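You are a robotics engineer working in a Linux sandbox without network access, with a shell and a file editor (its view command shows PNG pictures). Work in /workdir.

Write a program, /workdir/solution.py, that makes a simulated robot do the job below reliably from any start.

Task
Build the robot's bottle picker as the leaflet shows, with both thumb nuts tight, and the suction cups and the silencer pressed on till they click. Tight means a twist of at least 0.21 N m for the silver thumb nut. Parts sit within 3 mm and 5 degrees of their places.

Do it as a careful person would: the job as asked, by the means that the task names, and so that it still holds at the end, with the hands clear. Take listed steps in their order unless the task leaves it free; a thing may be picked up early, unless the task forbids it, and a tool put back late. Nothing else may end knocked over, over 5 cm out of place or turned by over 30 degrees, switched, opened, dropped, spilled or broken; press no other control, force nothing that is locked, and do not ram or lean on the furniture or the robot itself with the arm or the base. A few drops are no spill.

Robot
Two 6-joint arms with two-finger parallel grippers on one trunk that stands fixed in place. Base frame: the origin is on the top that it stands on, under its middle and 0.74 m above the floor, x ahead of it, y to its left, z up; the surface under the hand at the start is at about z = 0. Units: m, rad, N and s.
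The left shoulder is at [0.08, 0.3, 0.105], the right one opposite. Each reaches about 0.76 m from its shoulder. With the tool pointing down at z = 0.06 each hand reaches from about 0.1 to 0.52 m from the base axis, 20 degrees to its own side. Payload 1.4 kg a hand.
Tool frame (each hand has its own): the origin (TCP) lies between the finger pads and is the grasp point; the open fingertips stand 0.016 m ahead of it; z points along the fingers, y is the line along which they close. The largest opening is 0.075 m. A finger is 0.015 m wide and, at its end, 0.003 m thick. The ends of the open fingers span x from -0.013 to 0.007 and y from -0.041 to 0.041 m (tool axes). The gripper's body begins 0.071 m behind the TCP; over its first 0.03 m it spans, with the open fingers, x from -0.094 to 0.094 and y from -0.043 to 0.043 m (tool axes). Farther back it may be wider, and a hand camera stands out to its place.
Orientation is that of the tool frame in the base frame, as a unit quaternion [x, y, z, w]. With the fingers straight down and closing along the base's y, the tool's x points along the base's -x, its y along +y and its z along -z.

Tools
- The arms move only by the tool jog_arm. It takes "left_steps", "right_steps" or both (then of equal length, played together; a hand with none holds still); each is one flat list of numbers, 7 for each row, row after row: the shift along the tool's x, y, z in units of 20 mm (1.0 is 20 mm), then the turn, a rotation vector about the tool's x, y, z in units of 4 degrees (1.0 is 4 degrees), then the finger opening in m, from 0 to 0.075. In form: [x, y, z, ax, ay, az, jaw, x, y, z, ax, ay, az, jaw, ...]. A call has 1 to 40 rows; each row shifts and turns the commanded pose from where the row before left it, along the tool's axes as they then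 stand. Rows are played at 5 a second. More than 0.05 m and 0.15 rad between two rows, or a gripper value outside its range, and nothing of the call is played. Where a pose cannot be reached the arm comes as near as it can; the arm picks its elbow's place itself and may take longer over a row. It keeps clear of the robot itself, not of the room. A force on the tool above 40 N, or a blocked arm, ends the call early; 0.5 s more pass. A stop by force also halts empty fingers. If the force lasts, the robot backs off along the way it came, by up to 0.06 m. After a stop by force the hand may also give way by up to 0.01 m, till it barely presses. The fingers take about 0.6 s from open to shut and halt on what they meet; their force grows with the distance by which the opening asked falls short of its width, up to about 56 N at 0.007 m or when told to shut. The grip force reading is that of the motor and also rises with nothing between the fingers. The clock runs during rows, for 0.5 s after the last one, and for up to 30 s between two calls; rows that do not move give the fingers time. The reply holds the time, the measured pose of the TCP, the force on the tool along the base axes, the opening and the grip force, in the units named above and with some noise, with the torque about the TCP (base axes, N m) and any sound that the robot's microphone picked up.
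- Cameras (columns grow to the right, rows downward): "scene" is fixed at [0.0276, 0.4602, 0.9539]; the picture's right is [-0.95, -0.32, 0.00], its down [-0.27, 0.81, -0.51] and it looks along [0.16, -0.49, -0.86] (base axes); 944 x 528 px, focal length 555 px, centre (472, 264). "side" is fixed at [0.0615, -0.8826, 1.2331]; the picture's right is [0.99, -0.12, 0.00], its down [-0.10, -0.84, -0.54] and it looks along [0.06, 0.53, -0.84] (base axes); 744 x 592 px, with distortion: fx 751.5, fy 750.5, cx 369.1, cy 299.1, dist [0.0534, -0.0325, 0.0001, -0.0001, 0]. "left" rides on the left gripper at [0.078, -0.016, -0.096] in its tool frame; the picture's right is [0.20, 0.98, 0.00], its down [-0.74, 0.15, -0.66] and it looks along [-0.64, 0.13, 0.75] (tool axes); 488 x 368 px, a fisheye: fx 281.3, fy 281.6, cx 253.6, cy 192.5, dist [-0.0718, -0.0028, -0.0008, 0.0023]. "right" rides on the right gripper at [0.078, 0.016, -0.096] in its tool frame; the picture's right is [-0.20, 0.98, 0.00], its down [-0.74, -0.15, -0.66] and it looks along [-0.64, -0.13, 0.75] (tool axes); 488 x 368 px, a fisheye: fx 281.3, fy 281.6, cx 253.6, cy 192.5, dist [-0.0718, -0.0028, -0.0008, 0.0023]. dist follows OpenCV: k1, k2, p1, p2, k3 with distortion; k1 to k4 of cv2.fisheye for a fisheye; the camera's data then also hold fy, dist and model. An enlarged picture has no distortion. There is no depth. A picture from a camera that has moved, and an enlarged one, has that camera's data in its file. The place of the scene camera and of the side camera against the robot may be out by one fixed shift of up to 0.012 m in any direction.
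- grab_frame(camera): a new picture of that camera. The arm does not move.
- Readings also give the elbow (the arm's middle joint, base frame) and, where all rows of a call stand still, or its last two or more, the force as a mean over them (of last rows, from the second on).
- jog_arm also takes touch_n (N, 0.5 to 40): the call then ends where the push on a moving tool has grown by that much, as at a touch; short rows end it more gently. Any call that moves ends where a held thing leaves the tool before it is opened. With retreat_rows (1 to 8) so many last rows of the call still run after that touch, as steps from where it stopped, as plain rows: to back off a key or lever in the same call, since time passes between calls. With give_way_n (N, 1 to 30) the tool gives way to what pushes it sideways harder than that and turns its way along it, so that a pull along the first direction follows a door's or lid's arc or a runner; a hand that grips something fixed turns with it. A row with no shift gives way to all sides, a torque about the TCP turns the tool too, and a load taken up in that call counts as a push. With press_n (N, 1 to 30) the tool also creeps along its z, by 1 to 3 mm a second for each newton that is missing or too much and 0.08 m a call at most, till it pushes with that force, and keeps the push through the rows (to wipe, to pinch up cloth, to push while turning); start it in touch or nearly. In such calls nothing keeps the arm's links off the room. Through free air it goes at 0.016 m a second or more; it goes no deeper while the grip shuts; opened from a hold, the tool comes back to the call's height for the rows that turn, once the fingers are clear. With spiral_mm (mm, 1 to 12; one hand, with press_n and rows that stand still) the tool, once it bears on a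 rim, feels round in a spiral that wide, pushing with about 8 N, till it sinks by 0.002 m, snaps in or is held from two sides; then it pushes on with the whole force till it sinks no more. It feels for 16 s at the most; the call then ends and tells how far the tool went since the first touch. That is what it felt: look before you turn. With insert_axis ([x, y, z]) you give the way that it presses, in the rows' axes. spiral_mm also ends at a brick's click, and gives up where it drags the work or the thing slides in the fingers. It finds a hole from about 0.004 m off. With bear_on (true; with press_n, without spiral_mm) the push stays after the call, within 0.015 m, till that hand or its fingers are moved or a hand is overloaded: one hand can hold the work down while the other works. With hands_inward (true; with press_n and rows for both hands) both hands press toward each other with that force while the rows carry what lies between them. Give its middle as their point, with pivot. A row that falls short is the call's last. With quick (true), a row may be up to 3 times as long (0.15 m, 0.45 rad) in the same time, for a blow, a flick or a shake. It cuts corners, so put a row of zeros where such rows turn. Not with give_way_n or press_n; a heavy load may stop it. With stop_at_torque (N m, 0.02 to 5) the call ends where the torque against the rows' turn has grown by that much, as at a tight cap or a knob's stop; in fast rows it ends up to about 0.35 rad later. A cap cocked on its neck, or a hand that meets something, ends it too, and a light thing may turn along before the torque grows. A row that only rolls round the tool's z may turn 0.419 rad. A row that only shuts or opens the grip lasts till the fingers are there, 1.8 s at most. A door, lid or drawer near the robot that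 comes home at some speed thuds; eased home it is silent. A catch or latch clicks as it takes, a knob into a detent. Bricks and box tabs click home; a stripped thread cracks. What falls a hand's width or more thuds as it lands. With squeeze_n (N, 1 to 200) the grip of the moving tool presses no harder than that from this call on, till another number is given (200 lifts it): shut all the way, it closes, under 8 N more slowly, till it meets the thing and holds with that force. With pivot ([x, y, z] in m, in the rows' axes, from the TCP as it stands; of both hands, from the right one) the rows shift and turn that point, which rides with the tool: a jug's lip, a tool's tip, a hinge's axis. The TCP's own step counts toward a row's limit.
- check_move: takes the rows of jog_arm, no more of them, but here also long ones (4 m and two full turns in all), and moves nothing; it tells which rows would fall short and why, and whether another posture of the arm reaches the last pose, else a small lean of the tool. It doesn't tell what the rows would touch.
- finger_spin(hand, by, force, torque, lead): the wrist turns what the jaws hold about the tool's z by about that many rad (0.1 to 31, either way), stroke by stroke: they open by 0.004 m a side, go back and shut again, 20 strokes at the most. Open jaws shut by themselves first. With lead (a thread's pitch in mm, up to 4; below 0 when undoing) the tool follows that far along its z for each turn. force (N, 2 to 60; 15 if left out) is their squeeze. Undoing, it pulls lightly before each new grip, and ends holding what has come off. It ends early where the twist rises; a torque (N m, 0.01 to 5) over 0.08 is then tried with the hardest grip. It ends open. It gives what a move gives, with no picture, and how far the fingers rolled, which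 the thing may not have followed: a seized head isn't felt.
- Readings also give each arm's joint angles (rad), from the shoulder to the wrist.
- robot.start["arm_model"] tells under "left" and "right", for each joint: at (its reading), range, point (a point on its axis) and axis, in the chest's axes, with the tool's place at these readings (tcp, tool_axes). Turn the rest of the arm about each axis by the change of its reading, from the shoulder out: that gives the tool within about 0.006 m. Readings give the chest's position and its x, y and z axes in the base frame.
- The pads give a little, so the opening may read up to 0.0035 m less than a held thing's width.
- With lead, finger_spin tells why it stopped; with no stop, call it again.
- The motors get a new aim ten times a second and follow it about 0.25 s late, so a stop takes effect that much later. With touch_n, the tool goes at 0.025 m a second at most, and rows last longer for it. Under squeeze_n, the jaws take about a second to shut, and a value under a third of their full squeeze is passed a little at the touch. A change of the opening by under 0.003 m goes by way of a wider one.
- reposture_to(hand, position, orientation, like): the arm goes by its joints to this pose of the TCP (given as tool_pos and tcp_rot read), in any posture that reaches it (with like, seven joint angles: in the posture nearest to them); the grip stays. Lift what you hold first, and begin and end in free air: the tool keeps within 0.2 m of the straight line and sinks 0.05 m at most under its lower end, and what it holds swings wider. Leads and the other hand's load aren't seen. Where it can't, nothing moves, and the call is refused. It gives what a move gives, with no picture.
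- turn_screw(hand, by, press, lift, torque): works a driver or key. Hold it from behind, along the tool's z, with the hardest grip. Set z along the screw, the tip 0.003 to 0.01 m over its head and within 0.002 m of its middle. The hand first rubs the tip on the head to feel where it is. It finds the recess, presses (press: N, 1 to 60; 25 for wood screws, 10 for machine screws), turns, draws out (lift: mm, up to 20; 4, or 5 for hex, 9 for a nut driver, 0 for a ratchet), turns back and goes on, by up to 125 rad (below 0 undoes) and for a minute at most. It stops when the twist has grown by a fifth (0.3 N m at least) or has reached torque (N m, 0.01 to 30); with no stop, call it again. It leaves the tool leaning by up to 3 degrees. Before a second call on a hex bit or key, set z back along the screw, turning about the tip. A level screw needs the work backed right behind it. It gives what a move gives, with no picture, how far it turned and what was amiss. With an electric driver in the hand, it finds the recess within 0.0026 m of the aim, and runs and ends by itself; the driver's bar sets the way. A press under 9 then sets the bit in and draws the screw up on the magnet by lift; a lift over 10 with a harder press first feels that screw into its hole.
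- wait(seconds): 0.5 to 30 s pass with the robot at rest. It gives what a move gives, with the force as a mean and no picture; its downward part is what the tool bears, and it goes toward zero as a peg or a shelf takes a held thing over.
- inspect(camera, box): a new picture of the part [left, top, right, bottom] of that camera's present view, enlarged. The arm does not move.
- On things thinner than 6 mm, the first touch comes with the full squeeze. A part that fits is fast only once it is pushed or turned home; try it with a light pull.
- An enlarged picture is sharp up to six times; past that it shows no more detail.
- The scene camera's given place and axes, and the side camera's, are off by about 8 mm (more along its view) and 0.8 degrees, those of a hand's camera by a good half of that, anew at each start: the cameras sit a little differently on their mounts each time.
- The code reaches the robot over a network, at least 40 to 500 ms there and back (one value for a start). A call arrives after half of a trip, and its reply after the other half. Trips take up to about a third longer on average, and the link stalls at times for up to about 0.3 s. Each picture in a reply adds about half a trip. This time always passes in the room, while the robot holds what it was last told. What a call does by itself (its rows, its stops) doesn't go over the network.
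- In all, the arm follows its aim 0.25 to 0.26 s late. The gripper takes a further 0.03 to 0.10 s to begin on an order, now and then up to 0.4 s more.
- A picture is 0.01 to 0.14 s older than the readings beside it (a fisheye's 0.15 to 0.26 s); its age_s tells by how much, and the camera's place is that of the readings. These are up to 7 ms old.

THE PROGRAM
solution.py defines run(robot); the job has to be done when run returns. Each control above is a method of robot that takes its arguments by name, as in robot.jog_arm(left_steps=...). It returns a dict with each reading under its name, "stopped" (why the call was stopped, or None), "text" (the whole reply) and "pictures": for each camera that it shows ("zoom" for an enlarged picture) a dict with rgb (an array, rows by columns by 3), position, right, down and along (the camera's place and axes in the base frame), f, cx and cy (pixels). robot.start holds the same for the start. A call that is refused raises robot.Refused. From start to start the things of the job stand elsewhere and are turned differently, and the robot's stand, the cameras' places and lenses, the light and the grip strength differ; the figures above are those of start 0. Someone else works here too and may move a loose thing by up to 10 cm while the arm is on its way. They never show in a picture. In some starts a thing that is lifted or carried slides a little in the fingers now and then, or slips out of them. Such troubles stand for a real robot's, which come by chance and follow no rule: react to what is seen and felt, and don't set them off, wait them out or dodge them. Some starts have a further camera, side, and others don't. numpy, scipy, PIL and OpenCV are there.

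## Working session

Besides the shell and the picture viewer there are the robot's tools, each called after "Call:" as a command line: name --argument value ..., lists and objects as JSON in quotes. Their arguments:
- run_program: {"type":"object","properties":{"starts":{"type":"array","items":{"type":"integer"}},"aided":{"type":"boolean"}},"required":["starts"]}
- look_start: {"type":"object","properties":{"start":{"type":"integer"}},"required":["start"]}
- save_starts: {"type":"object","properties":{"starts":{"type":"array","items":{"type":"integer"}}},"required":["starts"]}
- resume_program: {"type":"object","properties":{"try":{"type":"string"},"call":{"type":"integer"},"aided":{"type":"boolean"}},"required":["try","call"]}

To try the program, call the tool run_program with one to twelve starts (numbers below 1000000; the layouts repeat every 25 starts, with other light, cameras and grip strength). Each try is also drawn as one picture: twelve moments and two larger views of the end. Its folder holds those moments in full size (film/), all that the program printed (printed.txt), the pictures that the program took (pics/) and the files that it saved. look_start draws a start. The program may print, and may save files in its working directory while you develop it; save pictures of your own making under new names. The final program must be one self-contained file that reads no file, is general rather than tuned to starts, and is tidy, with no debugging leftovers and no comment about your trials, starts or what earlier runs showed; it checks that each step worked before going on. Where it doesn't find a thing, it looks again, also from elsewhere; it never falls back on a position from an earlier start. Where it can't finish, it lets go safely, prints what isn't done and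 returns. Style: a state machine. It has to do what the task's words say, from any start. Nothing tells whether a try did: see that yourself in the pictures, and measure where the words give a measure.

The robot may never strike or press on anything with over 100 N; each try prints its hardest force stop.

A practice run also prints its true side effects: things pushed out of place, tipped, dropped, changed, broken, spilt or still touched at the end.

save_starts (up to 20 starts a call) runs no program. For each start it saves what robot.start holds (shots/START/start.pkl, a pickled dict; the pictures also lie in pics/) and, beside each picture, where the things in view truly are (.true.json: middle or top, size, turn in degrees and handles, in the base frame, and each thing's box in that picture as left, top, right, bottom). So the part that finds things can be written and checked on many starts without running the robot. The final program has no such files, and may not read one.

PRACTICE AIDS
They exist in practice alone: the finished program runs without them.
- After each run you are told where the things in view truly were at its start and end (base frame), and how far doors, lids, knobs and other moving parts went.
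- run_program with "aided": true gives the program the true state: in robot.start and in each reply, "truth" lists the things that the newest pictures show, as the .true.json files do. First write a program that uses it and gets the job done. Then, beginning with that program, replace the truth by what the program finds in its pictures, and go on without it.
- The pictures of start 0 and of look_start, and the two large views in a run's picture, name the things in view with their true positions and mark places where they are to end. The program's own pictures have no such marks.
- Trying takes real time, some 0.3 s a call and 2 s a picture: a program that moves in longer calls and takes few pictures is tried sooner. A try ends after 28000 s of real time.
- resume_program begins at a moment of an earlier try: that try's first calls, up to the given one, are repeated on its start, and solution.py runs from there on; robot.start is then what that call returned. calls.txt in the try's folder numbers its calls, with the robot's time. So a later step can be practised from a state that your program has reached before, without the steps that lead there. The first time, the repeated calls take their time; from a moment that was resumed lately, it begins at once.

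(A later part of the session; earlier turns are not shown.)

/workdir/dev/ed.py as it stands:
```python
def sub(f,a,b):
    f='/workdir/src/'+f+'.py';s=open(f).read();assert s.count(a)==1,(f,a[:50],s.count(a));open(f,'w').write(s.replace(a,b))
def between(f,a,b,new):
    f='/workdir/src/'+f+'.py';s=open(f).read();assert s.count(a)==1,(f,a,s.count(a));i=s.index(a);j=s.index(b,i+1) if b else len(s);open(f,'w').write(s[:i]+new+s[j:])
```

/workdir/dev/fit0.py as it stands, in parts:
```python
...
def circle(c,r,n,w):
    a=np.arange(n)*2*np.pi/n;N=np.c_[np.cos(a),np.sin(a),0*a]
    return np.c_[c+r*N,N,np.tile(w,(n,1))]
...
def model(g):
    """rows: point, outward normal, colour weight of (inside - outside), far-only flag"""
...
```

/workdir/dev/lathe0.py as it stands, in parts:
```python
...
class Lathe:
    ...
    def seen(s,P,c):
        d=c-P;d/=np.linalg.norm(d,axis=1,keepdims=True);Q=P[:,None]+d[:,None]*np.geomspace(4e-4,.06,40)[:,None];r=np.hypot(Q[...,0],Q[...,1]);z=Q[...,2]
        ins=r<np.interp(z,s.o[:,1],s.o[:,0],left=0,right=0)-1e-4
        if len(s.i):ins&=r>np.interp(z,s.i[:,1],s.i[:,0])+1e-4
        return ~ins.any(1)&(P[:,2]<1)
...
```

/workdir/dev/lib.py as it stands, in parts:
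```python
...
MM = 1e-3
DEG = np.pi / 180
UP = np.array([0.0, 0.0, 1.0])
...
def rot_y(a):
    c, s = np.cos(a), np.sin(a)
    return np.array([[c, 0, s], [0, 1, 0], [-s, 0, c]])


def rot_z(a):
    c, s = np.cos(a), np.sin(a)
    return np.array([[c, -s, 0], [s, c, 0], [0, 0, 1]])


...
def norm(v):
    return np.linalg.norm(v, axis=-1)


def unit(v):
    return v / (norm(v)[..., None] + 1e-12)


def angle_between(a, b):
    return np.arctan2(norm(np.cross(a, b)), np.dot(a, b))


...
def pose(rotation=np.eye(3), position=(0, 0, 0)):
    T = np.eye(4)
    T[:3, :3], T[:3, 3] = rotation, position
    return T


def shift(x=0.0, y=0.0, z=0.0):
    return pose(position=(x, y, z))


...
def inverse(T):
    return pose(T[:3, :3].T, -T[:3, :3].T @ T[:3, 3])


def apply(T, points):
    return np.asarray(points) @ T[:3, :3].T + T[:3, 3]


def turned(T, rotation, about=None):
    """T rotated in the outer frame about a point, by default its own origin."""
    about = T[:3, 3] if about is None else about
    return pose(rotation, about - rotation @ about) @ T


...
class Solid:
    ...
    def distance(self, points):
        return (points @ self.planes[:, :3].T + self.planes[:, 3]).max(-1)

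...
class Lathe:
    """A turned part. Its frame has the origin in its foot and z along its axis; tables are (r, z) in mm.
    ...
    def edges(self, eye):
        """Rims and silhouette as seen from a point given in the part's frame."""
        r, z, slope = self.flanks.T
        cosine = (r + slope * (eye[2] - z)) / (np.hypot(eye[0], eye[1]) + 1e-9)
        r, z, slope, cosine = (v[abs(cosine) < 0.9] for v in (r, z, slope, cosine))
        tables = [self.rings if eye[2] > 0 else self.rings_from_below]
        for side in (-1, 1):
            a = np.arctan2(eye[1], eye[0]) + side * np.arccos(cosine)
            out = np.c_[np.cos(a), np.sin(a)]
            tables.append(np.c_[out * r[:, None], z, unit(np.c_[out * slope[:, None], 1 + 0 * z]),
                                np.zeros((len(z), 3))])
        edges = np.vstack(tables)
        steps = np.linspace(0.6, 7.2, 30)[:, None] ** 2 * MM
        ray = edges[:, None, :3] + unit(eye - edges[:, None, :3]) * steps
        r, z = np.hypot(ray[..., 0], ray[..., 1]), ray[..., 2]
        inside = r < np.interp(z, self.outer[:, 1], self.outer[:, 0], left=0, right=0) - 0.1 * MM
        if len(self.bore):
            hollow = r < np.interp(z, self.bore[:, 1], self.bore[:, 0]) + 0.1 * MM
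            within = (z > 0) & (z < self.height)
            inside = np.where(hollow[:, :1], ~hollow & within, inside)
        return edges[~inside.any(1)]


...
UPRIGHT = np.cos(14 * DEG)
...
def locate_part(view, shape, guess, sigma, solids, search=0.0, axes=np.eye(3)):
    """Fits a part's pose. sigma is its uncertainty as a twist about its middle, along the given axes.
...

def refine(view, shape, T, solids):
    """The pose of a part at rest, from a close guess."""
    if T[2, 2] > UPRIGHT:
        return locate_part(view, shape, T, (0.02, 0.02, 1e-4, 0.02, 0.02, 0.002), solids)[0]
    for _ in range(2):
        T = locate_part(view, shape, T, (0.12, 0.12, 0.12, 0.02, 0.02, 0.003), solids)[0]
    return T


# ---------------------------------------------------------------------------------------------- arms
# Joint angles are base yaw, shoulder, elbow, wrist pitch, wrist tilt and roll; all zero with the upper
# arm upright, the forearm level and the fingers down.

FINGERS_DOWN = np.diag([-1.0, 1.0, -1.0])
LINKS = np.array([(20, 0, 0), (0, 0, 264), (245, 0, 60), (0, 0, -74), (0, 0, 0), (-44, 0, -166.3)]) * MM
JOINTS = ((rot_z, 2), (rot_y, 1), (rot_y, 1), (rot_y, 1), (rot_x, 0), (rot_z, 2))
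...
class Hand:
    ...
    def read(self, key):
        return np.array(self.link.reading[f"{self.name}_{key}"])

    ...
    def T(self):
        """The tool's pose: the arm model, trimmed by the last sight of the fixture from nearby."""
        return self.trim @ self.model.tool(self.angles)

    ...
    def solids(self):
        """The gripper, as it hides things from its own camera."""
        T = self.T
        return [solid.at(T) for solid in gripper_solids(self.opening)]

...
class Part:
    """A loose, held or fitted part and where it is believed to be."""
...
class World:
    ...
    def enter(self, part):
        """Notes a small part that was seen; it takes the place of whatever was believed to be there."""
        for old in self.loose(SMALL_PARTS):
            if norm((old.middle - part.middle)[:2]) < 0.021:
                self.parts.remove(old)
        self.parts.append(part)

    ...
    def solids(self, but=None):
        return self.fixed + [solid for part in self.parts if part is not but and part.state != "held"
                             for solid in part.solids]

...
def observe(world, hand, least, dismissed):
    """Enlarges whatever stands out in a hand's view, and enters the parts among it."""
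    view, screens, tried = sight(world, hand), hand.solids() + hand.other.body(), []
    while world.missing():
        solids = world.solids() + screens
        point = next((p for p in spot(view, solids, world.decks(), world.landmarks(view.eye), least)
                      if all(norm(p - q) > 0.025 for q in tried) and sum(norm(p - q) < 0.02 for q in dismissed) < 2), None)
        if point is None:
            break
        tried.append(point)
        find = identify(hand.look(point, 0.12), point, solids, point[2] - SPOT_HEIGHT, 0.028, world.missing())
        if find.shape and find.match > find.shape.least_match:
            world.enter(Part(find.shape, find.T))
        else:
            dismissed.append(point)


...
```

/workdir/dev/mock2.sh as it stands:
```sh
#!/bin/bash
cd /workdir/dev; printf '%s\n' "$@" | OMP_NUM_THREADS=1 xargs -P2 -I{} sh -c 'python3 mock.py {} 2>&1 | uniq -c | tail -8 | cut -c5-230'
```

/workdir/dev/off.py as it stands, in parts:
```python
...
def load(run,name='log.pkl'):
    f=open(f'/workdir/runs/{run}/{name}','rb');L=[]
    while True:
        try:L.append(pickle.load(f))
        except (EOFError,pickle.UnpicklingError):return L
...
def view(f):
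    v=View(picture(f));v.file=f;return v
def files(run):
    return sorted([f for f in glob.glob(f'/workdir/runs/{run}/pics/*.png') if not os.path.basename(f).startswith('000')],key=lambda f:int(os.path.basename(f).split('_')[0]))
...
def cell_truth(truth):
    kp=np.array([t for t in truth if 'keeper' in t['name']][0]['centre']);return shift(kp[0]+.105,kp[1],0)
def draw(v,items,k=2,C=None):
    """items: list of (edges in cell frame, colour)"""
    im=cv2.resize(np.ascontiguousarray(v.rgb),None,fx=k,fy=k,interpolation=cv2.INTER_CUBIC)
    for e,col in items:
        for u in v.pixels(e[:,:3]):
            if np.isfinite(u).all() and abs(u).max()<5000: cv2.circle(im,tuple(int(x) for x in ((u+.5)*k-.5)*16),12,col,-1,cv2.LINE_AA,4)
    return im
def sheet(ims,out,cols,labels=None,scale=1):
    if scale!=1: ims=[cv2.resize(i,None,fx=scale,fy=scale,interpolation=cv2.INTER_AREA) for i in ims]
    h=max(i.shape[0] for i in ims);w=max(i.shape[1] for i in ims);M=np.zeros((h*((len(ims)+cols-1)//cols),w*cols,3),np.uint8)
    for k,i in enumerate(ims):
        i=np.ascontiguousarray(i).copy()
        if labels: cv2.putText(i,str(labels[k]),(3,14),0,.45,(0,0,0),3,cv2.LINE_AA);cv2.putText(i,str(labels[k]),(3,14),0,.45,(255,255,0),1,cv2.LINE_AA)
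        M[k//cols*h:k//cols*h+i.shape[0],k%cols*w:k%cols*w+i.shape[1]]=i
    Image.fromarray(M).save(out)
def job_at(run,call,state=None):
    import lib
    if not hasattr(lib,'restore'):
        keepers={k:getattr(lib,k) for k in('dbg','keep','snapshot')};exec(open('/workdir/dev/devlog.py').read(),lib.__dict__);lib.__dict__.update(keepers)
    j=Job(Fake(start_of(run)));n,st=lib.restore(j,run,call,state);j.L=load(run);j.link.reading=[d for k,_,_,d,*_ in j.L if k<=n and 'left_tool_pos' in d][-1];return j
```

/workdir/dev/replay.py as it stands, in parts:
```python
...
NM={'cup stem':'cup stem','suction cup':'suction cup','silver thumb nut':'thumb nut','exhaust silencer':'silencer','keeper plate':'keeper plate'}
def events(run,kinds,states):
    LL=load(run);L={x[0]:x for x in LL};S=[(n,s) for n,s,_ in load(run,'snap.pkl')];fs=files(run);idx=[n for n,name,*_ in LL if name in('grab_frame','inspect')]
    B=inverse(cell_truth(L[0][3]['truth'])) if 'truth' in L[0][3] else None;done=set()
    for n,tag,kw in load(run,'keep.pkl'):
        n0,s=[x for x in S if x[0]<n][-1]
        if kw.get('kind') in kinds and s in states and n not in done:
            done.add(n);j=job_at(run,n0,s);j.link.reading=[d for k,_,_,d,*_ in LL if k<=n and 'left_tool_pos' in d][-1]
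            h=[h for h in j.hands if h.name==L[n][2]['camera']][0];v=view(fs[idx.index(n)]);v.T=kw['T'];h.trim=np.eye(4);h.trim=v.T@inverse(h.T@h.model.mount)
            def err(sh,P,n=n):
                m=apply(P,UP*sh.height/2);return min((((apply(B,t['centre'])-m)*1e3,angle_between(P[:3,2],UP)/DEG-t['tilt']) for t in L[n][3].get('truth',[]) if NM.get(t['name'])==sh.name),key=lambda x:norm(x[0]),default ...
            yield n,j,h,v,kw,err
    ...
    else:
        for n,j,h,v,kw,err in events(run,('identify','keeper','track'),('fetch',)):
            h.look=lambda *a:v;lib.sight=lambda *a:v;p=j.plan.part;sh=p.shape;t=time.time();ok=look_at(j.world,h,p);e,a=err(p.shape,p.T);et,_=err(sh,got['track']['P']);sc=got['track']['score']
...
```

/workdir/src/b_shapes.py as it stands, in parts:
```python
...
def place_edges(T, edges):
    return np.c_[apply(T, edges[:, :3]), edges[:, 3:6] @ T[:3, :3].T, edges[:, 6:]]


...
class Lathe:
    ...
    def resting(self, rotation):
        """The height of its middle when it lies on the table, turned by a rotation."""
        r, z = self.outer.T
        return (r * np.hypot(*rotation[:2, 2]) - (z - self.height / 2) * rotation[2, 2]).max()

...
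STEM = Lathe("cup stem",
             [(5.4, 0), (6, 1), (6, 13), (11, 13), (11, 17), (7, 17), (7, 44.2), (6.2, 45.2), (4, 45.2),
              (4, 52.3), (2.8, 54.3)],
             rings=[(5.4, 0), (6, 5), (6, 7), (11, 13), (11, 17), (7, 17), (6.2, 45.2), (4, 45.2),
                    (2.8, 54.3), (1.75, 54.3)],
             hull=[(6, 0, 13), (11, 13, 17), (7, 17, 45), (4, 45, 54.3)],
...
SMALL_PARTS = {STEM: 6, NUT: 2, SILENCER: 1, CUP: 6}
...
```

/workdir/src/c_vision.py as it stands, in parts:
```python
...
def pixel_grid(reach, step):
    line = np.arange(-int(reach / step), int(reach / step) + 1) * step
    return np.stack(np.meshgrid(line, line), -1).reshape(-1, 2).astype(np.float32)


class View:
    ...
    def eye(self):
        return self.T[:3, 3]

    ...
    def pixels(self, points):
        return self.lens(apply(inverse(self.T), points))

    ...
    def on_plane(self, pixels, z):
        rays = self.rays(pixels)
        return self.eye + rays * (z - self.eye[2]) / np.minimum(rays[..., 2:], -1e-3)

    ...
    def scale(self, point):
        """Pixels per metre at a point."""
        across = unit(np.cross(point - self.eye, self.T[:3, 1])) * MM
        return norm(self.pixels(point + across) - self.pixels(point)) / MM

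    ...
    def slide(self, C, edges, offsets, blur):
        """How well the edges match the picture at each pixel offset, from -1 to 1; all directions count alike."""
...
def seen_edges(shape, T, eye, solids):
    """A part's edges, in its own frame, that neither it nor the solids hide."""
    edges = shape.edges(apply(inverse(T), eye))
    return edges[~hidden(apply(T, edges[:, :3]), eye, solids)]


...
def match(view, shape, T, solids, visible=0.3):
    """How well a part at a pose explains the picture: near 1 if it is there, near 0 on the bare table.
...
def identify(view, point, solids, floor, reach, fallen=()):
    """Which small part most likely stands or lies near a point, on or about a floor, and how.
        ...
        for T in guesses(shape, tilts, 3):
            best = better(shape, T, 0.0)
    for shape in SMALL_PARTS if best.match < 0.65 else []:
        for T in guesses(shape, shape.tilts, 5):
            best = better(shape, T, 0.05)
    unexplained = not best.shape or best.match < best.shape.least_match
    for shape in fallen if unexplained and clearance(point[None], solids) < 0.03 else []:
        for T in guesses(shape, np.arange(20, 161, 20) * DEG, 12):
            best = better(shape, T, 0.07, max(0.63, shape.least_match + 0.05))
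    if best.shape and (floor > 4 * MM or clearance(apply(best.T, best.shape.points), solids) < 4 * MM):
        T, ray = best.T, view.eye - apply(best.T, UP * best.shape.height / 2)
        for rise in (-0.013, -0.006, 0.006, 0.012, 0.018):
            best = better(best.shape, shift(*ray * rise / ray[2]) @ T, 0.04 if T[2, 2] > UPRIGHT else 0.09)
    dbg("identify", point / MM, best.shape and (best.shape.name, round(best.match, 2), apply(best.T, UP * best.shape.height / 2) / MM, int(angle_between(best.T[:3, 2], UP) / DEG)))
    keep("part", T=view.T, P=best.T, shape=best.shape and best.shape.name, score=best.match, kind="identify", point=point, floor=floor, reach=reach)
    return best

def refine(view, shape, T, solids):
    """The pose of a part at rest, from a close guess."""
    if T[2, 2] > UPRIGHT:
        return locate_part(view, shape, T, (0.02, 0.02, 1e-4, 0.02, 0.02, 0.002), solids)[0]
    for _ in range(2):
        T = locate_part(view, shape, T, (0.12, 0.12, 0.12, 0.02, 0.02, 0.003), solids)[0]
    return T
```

View /workdir/pics/m1.png

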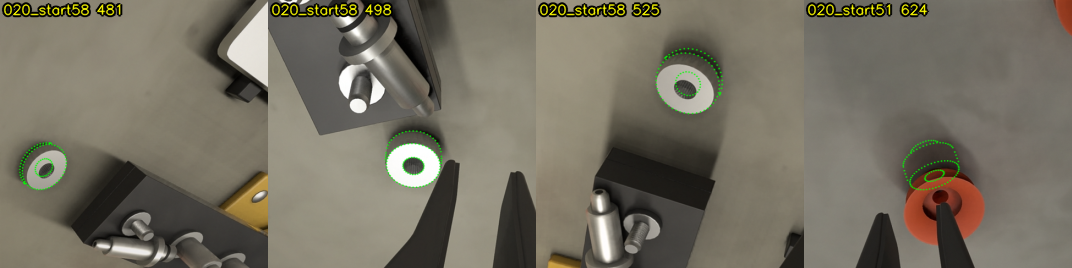

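```bash
cd /workdir/dev && cat > t19.py <<'E'
from replay import *
ims=[];lab=[]
for run in sorted(os.path.basename(r) for r in glob.glob('/workdir/runs/020*')+glob.glob('/workdir/runs/016*')):
    LL=load(run);L={x[0]:x for x in LL};fs=files(run);idx=[n for n,name,*_ in LL if name in('grab_frame','inspect')];B=inverse(cell_truth(L[0][3]['truth']));seen=[];SHP={x.name:x for x in SMALL_PARTS};S=[(n,s) for n,s,_ in load(run,'snap.pkl')]
    for n,tag,kw in load(run,'keep.pkl'):
        if kw.get('kind')!='identify' or n>900 or run[-2:]=='57':continue
        osh=SHP.get(kw['shape'])
        if osh and kw['score']>osh.least_match:continue
        ts=[t for t in L[n][3]['truth'] if t['name'] in NM and 'keeper' not in t['name'] and norm((apply(B,t['centre'])-kw['point'])[:2])<.025 and (t['centre'][2]<.05 or t['tilt']>20)]
        if not ts:continue
        c=apply(B,ts[0]['centre'])
        if sum(norm(c-p)<.005 for p in seen)>1 or run[-2:]=='54' and ts[0]['tilt']>100:continue
        seen.append(c);n0,s=[x for x in S if x[0]<n][-1];j=job_at(run,n0,s)
        j.link.reading=[d for k,_,_,d,*_ in LL if k<=n and 'left_tool_pos' in d][-1]
        h=[h for h in j.hands if h.name==L[n][2]['camera']][0];v=view(fs[idx.index(n)]);v.T=kw['T'];h.trim=np.eye(4);h.trim=v.T@inverse(h.T@h.model.mount)
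        j.world.parts=[p for p in j.world.parts if p.state=='fitted' or p.shape not in SMALL_PARTS]
        f=identify(v,kw['point'],j.world.solids()+h.solids(),kw['floor'],kw['reach'],[SHP[NM[ts[0]['name']]]])
        print(run[4:],n,ts[0]['name'],(c*1e3).round(),ts[0]['tilt'],'->',f.shape and (f.shape.name,round(f.match,2),(apply(f.T,UP*f.shape.height/2)*1e3).round().tolist(),round(angle_between(f.T[:3,2],UP)/DEG)))
        im=draw(v,[(place_edges(f.T,seen_edges(f.shape,f.T,v.eye,[])),(0,255,0))] if f.shape else [],1);cv2.circle(im,v.pixels(c).astype(int).tolist(),4,(255,0,0),-1);ims.append(im);lab.append(run[4:]+' %d'%n)
sheet(ims,'/workdir/pics/m1.png',6,lab,.42)
E
python3 t19.py
```

```text
start27 235 silver thumb nut [-160.   51.    8.] 0 -> ('thumb nut', 0.5, [-160.0, 53.0, 8.0], 1)
start29 40 cup stem [148. 326.  27.] 0 -> ('cup stem', 0.42, [150.0, 326.0, 29.0], 0)
start29 234 silver thumb nut [118. 104.   8.] 0 -> ('thumb nut', 0.58, [118.0, 101.0, 11.0], 1)
start30 246 silver thumb nut [-198.  240.    8.] 0 -> ('thumb nut', 0.5, [-198.0, 241.0, 9.0], 1)
start34 182 cup stem [-121.  387.    9.] 98 -> ('cup stem', 0.46, [-121.0, 386.0, 10.0], 98)
start35 144 cup stem [-41. 452.   9.] 98 -> ('cup stem', 0.45, [-46.0, 453.0, 9.0], 101)
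start9 171 cup stem [-121.  387.    9.] 98 -> ('cup stem', 0.43, [-120.0, 386.0, 9.0], 99)
start50 809 suction cup [  67. -181.   14.] 0 -> ('suction cup', 0.92, [67.0, -179.0, 11.0], 0)
start51 426 cup stem [ 64. 104.  10.] 98 -> ('thumb nut', 0.63, [71.0, 131.0, 12.0], 66)
start51 441 cup stem [ 64. 104.  10.] 98 -> ('thumb nut', 0.83, [63.0, 130.0, 7.0], 1)
start51 663 cup stem [-178.  126.   10.] 98 -> ('silencer', 0.36, [-180.0, 127.0, 10.0], 88)
start51 666 cup stem [-178.  126.   10.] 98 -> ('cup stem', 0.45, [-178.0, 123.0, 8.0], 98)
start51 831 cup stem [ 63. -42.  16.] 94 -> ('suction cup', 0.66, [89.0, -48.0, 17.0], 84)
start53 267 cup stem [-253.  270.   10.] 98 -> ('thumb nut', 0.86, [-276.0, 300.0, 9.0], 1)
start54 57 cup stem [-189.  258.   27.] 0 -> ('silencer', 0.52, [-182.0, 250.0, 27.0], 2)
start55 139 cup stem [13. 81. 55.] 98 -> ('thumb nut', 0.44, [38.0, 81.0, 63.0], 27)
start55 280 cup stem [121. 164.  10.] 98 -> ('thumb nut', 0.45, [104.0, 165.0, 7.0], 36)
start55 467 cup stem [121. 164.  10.] 98 -> ('thumb nut', 0.35, [105.0, 160.0, 4.0], 175)
start58 90 cup stem [-168.  192.   10.] 98 -> ('thumb nut', 0.51, [-158.0, 196.0, 16.0], 43)
start58 91 cup stem [-168.  192.   10.] 98 -> ('thumb nut', 0.39, [-159.0, 197.0, 15.0], 42)
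start58 234 cup stem [  14. -166.   55.] 98 -> ('thumb nut', 0.43, [-3.0, -183.0, 55.0], 175)
start58 456 suction cup [ -61. -394.   14.] 0 -> ('suction cup', 0.92, [-62.0, -394.0, 12.0], 0)
start58 497 cup stem [  14. -166.   55.] 98 -> ('silencer', 0.56, [10.0, -116.0, 90.0], 5)
start58 754 silver thumb nut [   1. -175.   65.] 180 -> ('silencer', 0.52, [-3.0, -153.0, 82.0], 175)
start60 184 cup stem [-59. 144.  15.] 72 -> ('thumb nut', 0.37, [-64.0, 160.0, 21.0], 48)
start60 313 cup stem [-10. -52.  55.] 98 -> ('silencer', 0.41, [6.0, -82.0, 71.0], 2)
start60 477 silver thumb nut [173. 350.   8.] 0 -> ('thumb nut', 0.59, [173.0, 351.0, 10.0], 0)
start61 201 cup stem [-66. -73.  10.] 98 -> ('thumb nut', 0.35, [-73.0, -78.0, 14.0], 44)
start61 271 silver thumb nut [ -57. -331.    8.] 0 -> ('thumb nut', 0.51, [-55.0, -331.0, 8.0], 1)
```

View /workdir/pics/m1.png

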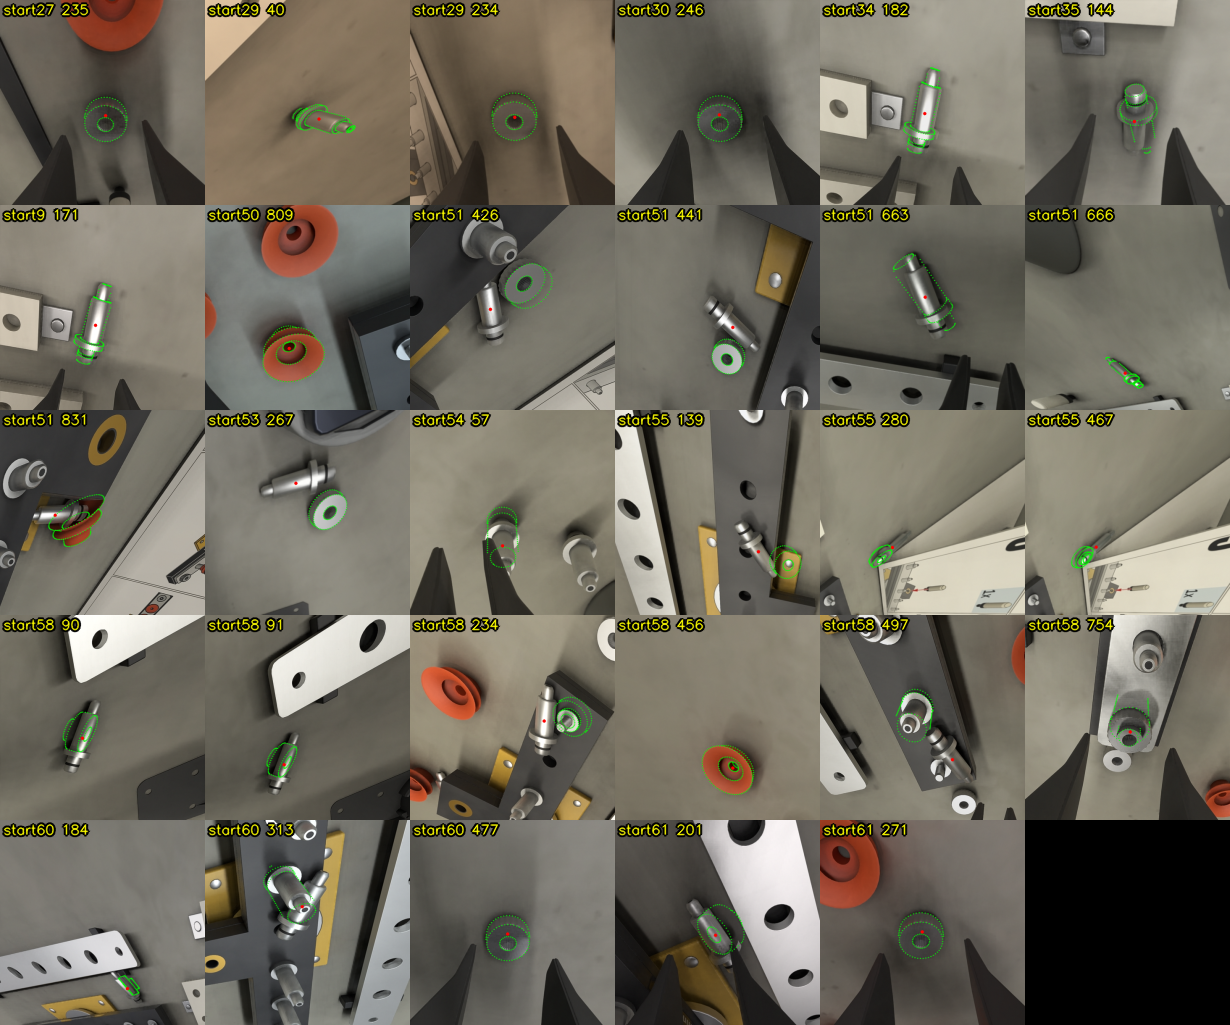

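```bash
cd /workdir/dev && cat > t20.py <<'E'
"""collects lying stems with their best-fitting true pose"""
from replay import *
out=[]
for run in sorted(os.path.basename(r) for r in glob.glob('/workdir/runs/020*')+glob.glob('/workdir/runs/016*')):
    LL=load(run);L={x[0]:x for x in LL};fs=files(run);idx=[n for n,name,*_ in LL if name in('grab_frame','inspect')];B=inverse(cell_truth(L[0][3]['truth']));seen=[];S=[(n,s) for n,s,_ in load(run,'snap.pkl')]
    for n,tag,kw in load(run,'keep.pkl'):
        if kw.get('kind')!='identify' or n>900 or run[-2:]=='57':continue
        ts=[t for t in L[n][3]['truth'] if t['name']=='cup stem' and t['tilt']>20]
        if not ts:continue
        v=view(fs[idx.index(n)]);v.T=kw['T'];sc=v.scale(kw['point']);ts=[t for t in ts if norm(v.pixels(apply(B,t['centre']))-v.pixels(kw['point']))<.03*sc]
        if not ts:continue
        c=apply(B,ts[0]['centre'])
        if sum(norm(c-p)<.005 for p in seen)>2:continue
        seen.append(c);n0,s=[x for x in S if x[0]<n][-1];j=job_at(run,n0,s)
        j.link.reading=[d for k,_,_,d,*_ in LL if k<=n and 'left_tool_pos' in d][-1]
        h=[h for h in j.hands if h.name==L[n][2]['camera']][0];h.trim=np.eye(4);h.trim=v.T@inverse(h.T@h.model.mount)
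        j.world.parts=[p for p in j.world.parts if p.state=='fitted' or p.shape not in SMALL_PARTS or (norm(p.middle-c)>.015 and p.state=='loose')];so=j.world.solids()+h.solids();off=pixel_grid(.006*sc,2);tr=[]
        for y in np.arange(0,360,5)*DEG:
            R=rot_z(y)@rot_y(ts[0]['tilt']*DEG);T=pose(R,c)@shift(z=-STEM.height/2);q=v.slide(inverse(v.T)@T,seen_edges(STEM,T,v.eye,so),off,2);tr.append((q.max(),pose(R,v.on_plane(v.pixels(c)+off[q.argmax()],c[2]))@shift(z=-STEM.height/2)))
        m,T=max(((match(v,STEM,T,so),T) for T in [refine(v,STEM,T,so) for _,T in sorted(tr,key=lambda t:-t[0])[:12]]),key=lambda t:t[0])
        out.append(dict(run=run,n=n,file=v.file,C=v.T,T=T,m=m,so=so,kw=kw,c=c,tilt=ts[0]['tilt']))
        if kw['shape']!='cup stem' or kw['score']<.48:print(run[4:],n,(c*1e3).round(),'floor %.0f'%(kw['floor']*1e3),'true-pose match %.2f'%m,'was',kw['shape'],'%.2f'%kw['score'],'px/mm %.1f'%(sc/1e3))
pickle.dump(out,open('/tmp/lying.pkl','wb'));print(len(out),np.percentile([o['m'] for o in out],[5,25,50,75,95]))
ims=[]
for o in out:
    if (o['run'][-2:],o['n']) in(('58',90),('58',234),('55',139),('51',663),('34',182),('53',267)):
        v=view(o['file']);v.T=o['C'];u=(v.pixels(o['c'])*2).astype(int);im=np.pad(draw(v,[(place_edges(o['T'],seen_edges(STEM,o['T'],v.eye,[])),(0,255,0))],2),((300,300),(300,300),(0,0)));ims.append(im[u[1]+90:u[1]+510,u[0]+120:u[0]+480])
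sheet(ims,'/workdir/pics/m1.png',3,None,1)
E
python3 t20.py
```

```text
start34 182 [-121.  387.    9.] floor -0 true-pose match 0.51 was cup stem 0.46 px/mm 3.4
start35 144 [-41. 452.   9.] floor -4 true-pose match 0.61 was cup stem 0.45 px/mm 3.9
start9 171 [-121.  387.    9.] floor 1 true-pose match 0.44 was cup stem 0.43 px/mm 3.4
start51 349 [ 63. -42.  16.] floor 7 true-pose match 0.25 was thumb nut 0.55 px/mm 3.6
start51 350 [ 63. -42.  16.] floor 0 true-pose match 0.25 was suction cup 0.77 px/mm 3.8
start51 426 [ 64. 104.  10.] floor -0 true-pose match 0.61 was silencer 0.27 px/mm 3.5
start51 441 [ 64. 104.  10.] floor 0 true-pose match 0.52 was silencer 0.40 px/mm 3.0
start51 456 [ 63. -42.  16.] floor 7 true-pose match 0.49 was thumb nut 0.50 px/mm 3.7
start51 663 [-178.  126.   10.] floor 0 true-pose match 0.51 was silencer 0.36 px/mm 3.7
start51 666 [-178.  126.   10.] floor 0 true-pose match 0.45 was cup stem 0.45 px/mm 2.0
start53 267 [-253.  270.   10.] floor 0 true-pose match 0.37 was thumb nut 0.51 px/mm 3.3
start54 153 [-76. -69.  21.] floor 20 true-pose match 0.59 was silencer 0.58 px/mm 3.0
start54 220 [-76. -69.  21.] floor 0 true-pose match 0.73 was silencer 0.50 px/mm 3.2
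start54 225 [-76. -69.  21.] floor 20 true-pose match 0.69 was silencer 0.37 px/mm 3.1
start55 139 [13. 81. 55.] floor 45 true-pose match 0.55 was thumb nut 0.44 px/mm 3.0
start58 90 [-168.  192.   10.] floor 0 true-pose match 0.44 was thumb nut 0.51 px/mm 3.2
start58 91 [-168.  192.   10.] floor 0 true-pose match 0.41 was thumb nut 0.39 px/mm 3.0
start58 234 [  14. -166.   55.] floor 45 true-pose match 0.57 was thumb nut 0.38 px/mm 3.2
start58 497 [  14. -166.   55.] floor 45 true-pose match 0.61 was silencer 0.56 px/mm 3.2
start58 516 [  14. -166.   55.] floor 0 true-pose match 0.49 was suction cup 0.89 px/mm 3.9
start60 184 [-59. 144.  15.] floor 0 true-pose match 0.36 was thumb nut 0.37 px/mm 1.8
start60 313 [-10. -52.  55.] floor 45 true-pose match 0.51 was silencer 0.41 px/mm 3.6
start61 201 [-66. -73.  10.] floor -0 true-pose match 0.55 was thumb nut 0.35 px/mm 3.8
88 [0.42 0.53 0.59 0.64 0.7 ]
```

View /workdir/pics/m1.png

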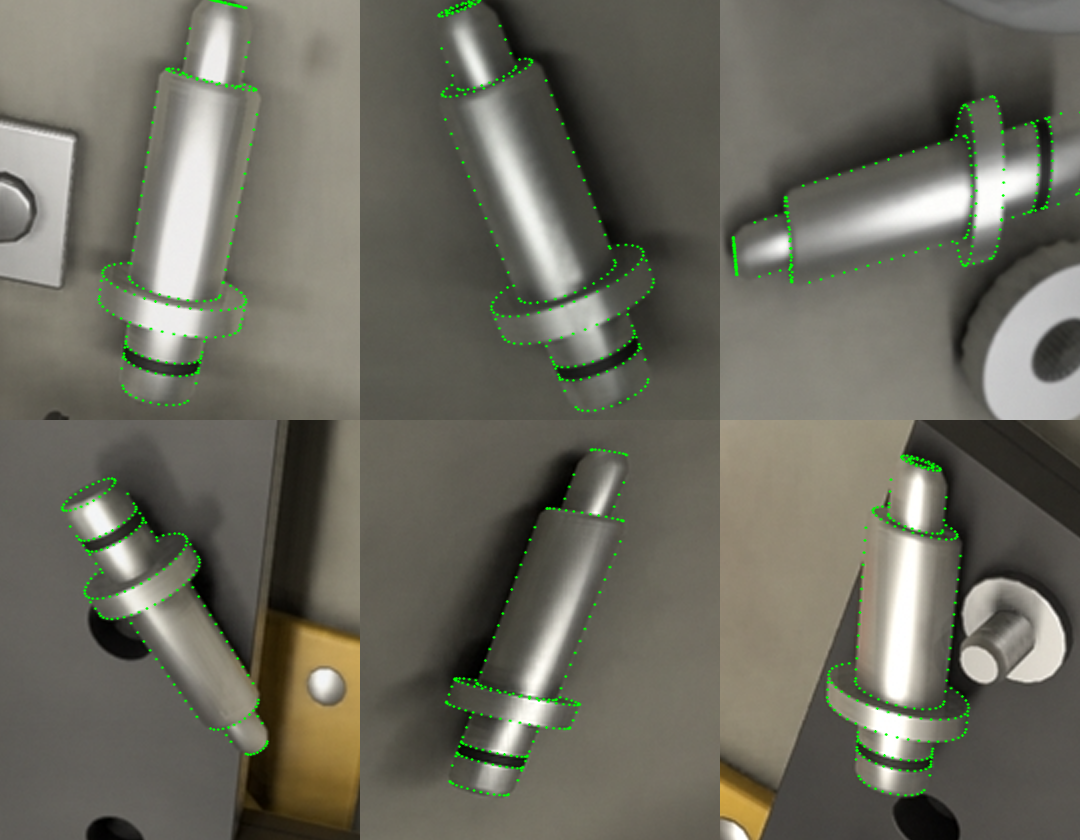

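```bash
cd /workdir/dev && cat > t21.py <<'E'
from replay import *
import lib
D=pickle.load(open('/tmp/lying.pkl','rb'));E=Lathe.edges
for lim in [float(a) for a in sys.argv[1:]]:
    def edges(s,eye):
        e=E(s,eye);return e[abs((e[:,3:6]*unit(eye-e[:,:3])).sum(1))<lim]
    Lathe.edges=edges;ms=[];bad=[]
    for o in D:
        v=view(o['file']);v.T=o['C'];kw=o['kw'];ms.append(match(v,STEM,refine(v,STEM,o['T'],o['so']),o['so']))
        f=identify(v,kw['point'],o['so'],kw['floor'],kw['reach'],[STEM])
        if not(f.shape is STEM and f.match>.48 and norm(apply(f.T,UP*STEM.height/2)-o['c'])<.013):bad.append('%s:%d %.2f/%s%.2f'%(o['run'][-2:],o['n'],ms[-1],f.shape and f.shape.name[-3:],f.match))
    print(lim,np.percentile(ms,[5,25,50,75,95]),len(bad),bad,flush=True)
E
export OMP_NUM_THREADS=1 OPENBLAS_NUM_THREADS=1; (python3 t21.py 1.1 0.9 > /tmp/a.txt 2>&1 &) ; python3 t21.py 0.8 0.7 > /tmp/b.txt 2>&1; sleep 20; cat /tmp/a.txt /tmp/b.txt
```

```text
1.1 [0.42 0.53 0.59 0.64 0.7 ] 25 ['34:182 0.51/tem0.46', '35:72 0.48/None0.00', '35:144 0.61/tem0.45', 't9:171 0.44/tem0.43', '51:349 0.27/nut0.55', '51:350 0.25/cup0.77', '51:426 0.61/cer0.27', '51:441 0.52/cer0.40', '51:456 0.49/nut0.50', '51:663 0.51/cer0.36', '51:666 0.45/tem0.45', '53:267 0.37/tem0.37', '54:153 0.59/cer0.58', '54:225 0.69/cer0.37', '55:139 0.55/nut0.44', '58:90 0.44/nut0.51', '58:91 0.41/nut0.39', '58:234 0.57/nut0.43', '58:497 0.61/cer0.56', '58:516 0.49/None0.00', '60:70 0.49/cer0.45', '60:167 0.67/tem0.58', '60:184 0.41/nut0.37', '60:313 0.51/cer0.41', '61:201 0.55/nut0.35']
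0.8 [0.51 0.62 0.67 0.69 0.76] 17 ['35:72 0.62/nut0.56', '51:349 0.32/nut0.64', '51:350 0.18/cup0.83', '51:456 0.68/nut0.63', '51:666 0.47/cer0.55', '53:272 0.56/cer0.45', '54:153 0.67/cer0.57', '54:225 0.69/tem0.37', '55:139 0.69/nut0.38', '58:234 0.73/nut0.44', '58:497 0.66/cer0.45', '58:516 0.68/None0.00', '60:70 0.68/None0.00', '60:130 0.60/cer0.40', '60:167 0.69/nut0.76', '60:184 0.51/nut0.53', '60:313 0.69/nut0.46']
0.7 [0.53 0.62 0.67 0.7  0.76] 18 ['35:72 0.64/cer0.40', '51:349 0.28/nut0.52', '51:350 0.15/cup0.83', '51:456 0.67/nut0.64', '51:666 0.54/nut0.60', '54:153 0.67/cer0.67', '54:220 0.69/cer0.67', '54:225 0.74/tem0.43', '55:139 0.68/nut0.43', '58:90 0.71/nut0.69', '58:91 0.66/nut0.75', '58:234 0.74/nut0.44', '58:497 0.67/cer0.45', '58:516 0.67/nut0.48', '60:67 0.46/nut0.53', '60:70 0.68/tem0.31', '60:184 0.60/tem0.41', '60:313 0.71/nut0.35']
```

```bash
cd /workdir/dev && cat > t22.py <<'E'
from replay import *
D=pickle.load(open('/tmp/lying.pkl','rb'));E=Lathe.edges
def edges(s,eye):
    e=E(s,eye);return e[abs((e[:,3:6]*unit(eye-e[:,:3])).sum(1))<.8]
Lathe.edges=edges
for o in D:
    if '%s:%d'%(o['run'][-2:],o['n']) not in '35:72 51:456 53:272 54:153 54:225 55:139 58:234 58:497 58:516 60:70 60:130 60:167 60:313'.split():continue
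    v=view(o['file']);v.T=o['C'];kw=o['kw'];pt=kw['point'];px=v.pixels(pt);sc=v.scale(pt);blur=max(1,round(sc*.7*MM));off=pixel_grid(kw['reach']*sc,1.2*blur);tr=[];m=apply(o['T'],UP*STEM.height/2)
    for yaw in np.arange(0,360,6)*DEG:
        R=rot_z(yaw)@rot_y(98*DEG);hh=kw['floor']+STEM.resting(R);T=pose(R,v.on_plane(px,hh))@shift(z=-STEM.height/2);s=v.slide(inverse(v.T)@T,seen_edges(STEM,T,v.eye,[])[::2],off,blur);k=s.argmax()
        tr.append((s[k],norm(px+off[k]-v.pixels(m))/sc*1e3,angle_between(R[:,2],o['T'][:3,2])/DEG))
    tr=np.array(sorted(tr)[::-1]);ok=np.where((tr[:,1]<4)&(tr[:,2]<12))[0]
    print(o['run'][-2:],o['n'],'off mm',((v.pixels(m)-px)/sc*1e3).round(),'floor',round(kw['floor']*1e3),'z',round(m[2]*1e3),'top %.2f'%tr[0,0],'rank',ok[:1],tr[ok[:1],0],'vis %.2f'%(len(seen_edges(STEM,o['T'],v.eye,o['so']))/len(seen_edges(STEM,o['T'],v.eye,[]))),'in',round(min(s.distance(m) for s in o['so'])*1e3))
E
python3 t22.py; cat /tmp/a.txt | tail -1
```

```text
35 72 off mm [14. 23.] floor 0 z 9 top 0.35 rank [13] [0.27] vis 0.91 in 35
51 456 off mm [-21.  14.] floor 7 z 13 top 0.40 rank [] [] vis 0.36 in 8
53 272 off mm [1. 5.] floor 0 z 9 top 0.37 rank [1] [0.35] vis 1.00 in 24
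54 153 off mm [-25.   8.] floor 20 z 19 top 0.36 rank [] [] vis 1.00 in 9
54 225 off mm [23. -6.] floor 20 z 20 top 0.37 rank [] [] vis 1.00 in 9
55 139 off mm [ 6. 12.] floor 45 z 55 top 0.34 rank [0] [0.34] vis 1.00 in 10
58 234 off mm [  2. -16.] floor 45 z 54 top 0.40 rank [0] [0.4] vis 1.00 in 7
58 497 off mm [ 8. 12.] floor 45 z 54 top 0.47 rank [0] [0.47] vis 1.00 in 7
58 516 off mm [  7. -28.] floor 0 z 54 top 0.40 rank [] [] vis 0.95 in 8
60 70 off mm [ 4. 25.] floor 1 z 10 top 0.32 rank [] [] vis 0.82 in 35
60 130 off mm [7. 9.] floor 0 z 9 top 0.36 rank [0] [0.36] vis 0.91 in 28
60 167 off mm [ 4. -7.] floor 45 z 53 top 0.49 rank [5] [0.36] vis 0.97 in 8
60 313 off mm [ 12. -15.] floor 45 z 53 top 0.32 rank [] [] vis 0.91 in 8
1.1 [0.42 0.53 0.59 0.64 0.7 ] 25 ['34:182 0.51/tem0.46', '35:72 0.48/None0.00', '35:144 0.61/tem0.45', 't9:171 0.44/tem0.43', '51:349 0.27/nut0.55', '51:350 0.25/cup0.77', '51:426 0.61/cer0.27', '51:441 0.52/cer0.40', '51:456 0.49/nut0.50', '51:663 0.51/cer0.36', '51:666 0.45/tem0.45', '53:267 0.37/tem0.37', '54:153 0.59/cer0.58', '54:225 0.69/cer0.37', '55:139 0.55/nut0.44', '58:90 0.44/nut0.51', '58:91 0.41/nut0.39', '58:234 0.57/nut0.43', '58:497 0.61/cer0.56', '58:516 0.49/None0.00', '60:70 0.49/cer0.45', '60:167 0.67/tem0.58', '60:184 0.41/nut0.37', '60:313 0.51/cer0.41', '61:201 0.55/nut0.35']
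```

```bash
cd /workdir && python3 - <<'E'
exec(open('/workdir/dev/ed.py').read())
sub('b_shapes','''        edges = np.vstack(tables)
''','''        edges = np.vstack(tables)
        if self.height > 4 * self.radius:  # a slim part shows only the middle of rims that are seen edge-on
            edges = edges[abs((edges[:, 3:6] * unit(eye - edges[:, :3])).sum(1)) < 0.8]
''')
between('c_vision','def refine(',None,'''def refine(view, shape, T, solids):
    """The pose of a part at rest, from a close guess."""
    if T[2, 2] > UPRIGHT:
        return locate_part(view, shape, T, (0.02, 0.02, 1e-4, 0.02, 0.02, 0.002), solids)[0]
    middle, trials = apply(T, UP * shape.height / 2), []
    offsets = pixel_grid(0.003 * view.scale(middle), 1)
    for P in (turned(T, rot_z(yaw * DEG), middle) for yaw in range(-6, 7, 2)):
        scores = view.slide(inverse(view.T) @ P, seen_edges(shape, P, view.eye, solids), offsets, 1.2)
        moved = view.on_plane(view.pixels(middle) + offsets[scores.argmax()], middle[2]) - middle
        trials.append((scores.max(), shift(*moved) @ P))
    T = max(trials, key=lambda trial: trial[0])[1]
    for _ in range(2):
        T = locate_part(view, shape, T, (0.12, 0.12, 0.12, 0.02, 0.02, 0.003), solids)[0]
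    return T
''')
E
cd dev; python3 build.py lib; cat > t21.py <<'E'
from replay import *
import lib
D=pickle.load(open('/tmp/lying.pkl','rb'))[int(sys.argv[1])::2];ms=[];bad=[];t=time.time()
for o in D:
    v=view(o['file']);v.T=o['C'];kw=o['kw'];ms.append(match(v,STEM,refine(v,STEM,o['T'],o['so']),o['so']))
    f=identify(v,kw['point'],o['so'],kw['floor'],kw['reach'],[STEM])
    if not(f.shape is STEM and f.match>.48 and norm(apply(f.T,UP*STEM.height/2)-o['c'])<.013):bad.append('%s:%d %.2f/%s%.2f'%(o['run'][-2:],o['n'],ms[-1],f.shape and f.shape.name[-3:],f.match))
print(np.percentile(ms,[5,25,50,75,95]),len(bad),bad,(time.time()-t)/len(D),flush=True)
E
export OMP_NUM_THREADS=1 OPENBLAS_NUM_THREADS=1; (python3 t21.py 0 > /tmp/a.txt 2>&1 &) ; python3 t21.py 1 > /tmp/b.txt 2>&1; sleep 20; cat /tmp/a.txt /tmp/b.txt
```

```text
[0.55 0.63 0.66 0.69 0.76] 2 ['51:349 0.26/nut0.47', '51:456 0.69/nut0.47'] 3.2764723030003635
0.9 [0.49 0.6  0.65 0.68 0.73] 19 ['35:72 0.61/None0.00', '35:144 0.61/tem0.45', '51:349 0.27/nut0.61', '51:350 0.26/cup0.81', '51:426 0.65/nut0.58', '51:456 0.71/nut0.61', '51:666 0.44/nut0.47', '53:272 0.55/cer0.45', '54:153 0.58/cer0.58', '54:225 0.69/cer0.37', '55:139 0.63/nut0.44', '58:234 0.67/nut0.44', '58:497 0.61/cer0.45', '58:516 0.69/nut0.36', '60:70 0.64/None0.00', '60:167 0.67/tem0.58', '60:184 0.48/nut0.49', '60:313 0.62/cer0.41', '61:201 0.64/tem0.35']
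[0.54 0.62 0.68 0.7  0.76] 10 ['51:350 0.33/cup0.77', '51:666 0.47/cer0.51', '53:272 0.56/cer0.51', '54:153 0.68/nut0.39', '54:225 0.69/cer0.29', '58:516 0.68/nut0.38', '60:70 0.68/cer0.53', '60:167 0.69/tem0.56', '60:184 0.53/nut0.49', '60:313 0.69/tem0.42'] 3.4191735061732205
```

```bash
cd /workdir/dev && export OMP_NUM_THREADS=1 OPENBLAS_NUM_THREADS=1; (python3 idev.py 020_start5{0,1,3,4} 016_start{25,27,29,3,30,32,34,35} > /tmp/a.txt 2>&1 &) ; (python3 idev.py 020_start{55,56,57,58,60,61}  016_start{36,6,8,9} > /tmp/b.txt 2>&1 &); sleep 570
```

```text
(no output)
```

```bash
while pgrep -f "python3 idev.py" >/dev/null; do sleep 10; done; cat /tmp/a.txt /tmp/b.txt | sed 's/array//; s/  */ /g' | grep -v "right (.suction"
```

```text
start50 262 search none silencer 0.53 -> FALSE ('silencer', '0.63', ([43., 86., 27.]), 171)
start50 359 search none thumb nut 0.47 -> FALSE ('silencer', '0.65', ([43., 85., 26.]), 170)
start51 54 search none cup stem 0.46 -> FALSE ('cup stem', '0.54', ([-206., -444., 15.]), 68)
start51 426 search miss silencer 0.27 -> right ('cup stem', '0.69', ([ 64., 104., 9.]), 99)
start51 441 search miss silencer 0.40 -> right ('cup stem', '0.68', ([ 63., 104., 7.]), 98)
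start51 624 search FALSE thumb nut 0.67 -> FALSE ('thumb nut', '0.60', ([ -9., -456., 8.]), 40)
start51 663 search miss silencer 0.36 -> right ('cup stem', '0.68', ([-178., 126., 9.]), 99)
start53 267 search miss thumb nut 0.51 -> right ('cup stem', '0.60', ([-253., 270., 9.]), 100)
start53 272 search right cup stem 0.55 -> miss ('silencer', '0.51', ([-251., 267., 14.]), 88)
start54 220 search miss silencer 0.50 -> right ('cup stem', '0.69', ([-75., -70., 18.]), 138)
start54 237 search miss thumb nut 0.37 -> right ('cup stem', '0.72', ([-77., -69., 21.]), 134)
start54 324 search miss silencer 0.44 -> right ('cup stem', '0.72', ([-77., -67., 19.]), 134)
start54 333 search none thumb nut 0.51 -> FALSE ('silencer', '0.66', ([43., 83., 24.]), 172)
start55 139 search none thumb nut 0.44 -> right ('cup stem', '0.67', ([13., 81., 56.]), 99)
start55 497 search none thumb nut 0.50 -> FALSE ('thumb nut', '0.63', ([ 19., 181., 7.]), 38)
start56 64 search none cup stem 0.33 -> FALSE ('cup stem', '0.48', ([-82., 177., 15.]), 64)
start57 66 search none thumb nut 0.52 -> FALSE ('silencer', '0.68', ([45., 85., 23.]), 172)
start57 210 fetch miss cup stem 0.45 -> right ('cup stem', '0.80', ([-33., 112., 15.]), 70)
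start57 214 fetch miss thumb nut 0.45 -> right ('cup stem', '0.50', ([-38., 88., 10.]), 99)
start57 225 search miss thumb nut 0.45 -> right ('cup stem', '0.54', ([-38., 90., 8.]), 100)
start57 424 search miss cup stem 0.47 -> WRONGPOSE ('cup stem', '0.50', ([-34., 127., 14.]), 99)
start57 696 search none thumb nut 0.44 -> WRONGPOSE ('cup stem', '0.48', ([-44., 100., 14.]), 97)
start58 90 search miss thumb nut 0.51 -> right ('cup stem', '0.72', ([-168., 192., 8.]), 99)
start58 91 search miss thumb nut 0.39 -> right ('cup stem', '0.67', ([-168., 192., 8.]), 99)
start58 92 search WRONGPOSE cup stem 0.51 -> WRONGPOSE ('cup stem', '0.50', ([-90., 427., 27.]), 1)
start58 188 fetch miss cup stem 0.40 -> right ('cup stem', '0.68', ([-168., 193., 10.]), 99)
start58 234 search none thumb nut 0.38 -> right ('cup stem', '0.71', ([ 14., -165., 54.]), 99)
start58 378 search FALSE cup stem 0.58 -> none ('silencer', '0.53', ([ -86., -197., 37.]), 4)
start58 409 search none silencer 0.32 -> FALSE ('thumb nut', '0.61', ([ -13., -259., 32.]), 33)
start58 481 search WRONGPOSE thumb nut 0.63 -> none ('thumb nut', '0.60', ([ -2., -247., 22.]), 23)
start58 482 search none None 0.00 -> WRONGPOSE ('thumb nut', '0.61', ([ -2., -247., 22.]), 24)
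start58 486 search none silencer 0.57 -> FALSE ('silencer', '0.65', ([45., 85., 27.]), 169)
start58 497 search none silencer 0.56 -> right ('cup stem', '0.65', ([ 14., -165., 54.]), 99)
start58 498 search right thumb nut 0.84 -> miss ('silencer', '0.57', ([ 10., -206., 37.]), 177)
start58 525 search WRONGPOSE thumb nut 0.63 -> WRONGPOSE ('thumb nut', '0.71', ([ 1., -232., 13.]), 71)
start58 529 search none silencer 0.38 -> WRONGPOSE ('cup stem', '0.61', ([ -4., -133., 69.]), 1)
start58 643 search WRONGPOSE thumb nut 0.69 -> right ('thumb nut', '0.74', ([-55., 225., 9.]), 179)
start58 645 fetch WRONGPOSE thumb nut 0.66 -> right ('thumb nut', '0.67', ([-56., 226., 9.]), 179)
start58 860 fetch right thumb nut 0.60 -> none ('thumb nut', '0.55', ([ 0., 174., 66.]), 180)
start58 870 fetch WRONGPOSE thumb nut 0.65 -> none ('thumb nut', '0.55', ([ -2., 174., 68.]), 40)
```

```bash
cd /workdir && python3 - <<'E'
exec(open('/workdir/dev/ed.py').read())
sub('b_shapes','''        if self.height > 4 * self.radius:  # a slim part shows only the middle of rims that are seen edge-on
''','''        if self is STEM:  # its many rims would outweigh its flanks where they are seen edge-on
''')
sub('e_world','''        if find.shape and find.match > find.shape.least_match:
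            world.enter(Part(find.shape, find.T))
        else:
            dismissed.append(point)
''','''        part = find.shape and Part(find.shape, find.T)
        if part and find.match > part.shape.least_match + 0.04 * (not part.upright) and promising(part.middle):
            world.enter(part)
        else:
            dismissed.append(point)
''')
sub('e_world','''                      if all(norm(p - q) > 0.025 for q in tried) and sum(norm(p - q) < 0.02 for q in dismissed) < 2), None)
''','''                      if all(norm(p - q) > 0.025 for q in tried) and promising(p)), None)
''')
sub('e_world','''    """Enlarges whatever stands out in a hand's view, and enters the parts among it."""
''','''    """Enlarges whatever stands out in a hand's view, and enters the parts among it."""
    def promising(place):
        return sum(norm(place - other) < 0.02 for other in dismissed) < 2

''')
sub('c_vision','max(0.63, shape.least_match + 0.05)','max(0.65, shape.least_match + 0.06)')
E
tail -1 /tmp/a.txt; tail -1 /tmp/b.txt; cd dev;  python3 build.py lib; ./mock2.sh $(seq 0 11) 2000 2001 2002 2003 2>&1 | cut -c1-200
```

```text
start54 333 search none thumb nut 0.51 -> FALSE ('silencer', '0.66', array([43., 83., 24.]), 172)
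start58 870 fetch WRONGPOSE thumb nut 0.65 -> none ('thumb nut', '0.55', array([ -2., 174.,  68.]), 40)
Still running in the background as job /tmp/bash_jobs.1000/dfcdb7140100 (pid 8880).
```

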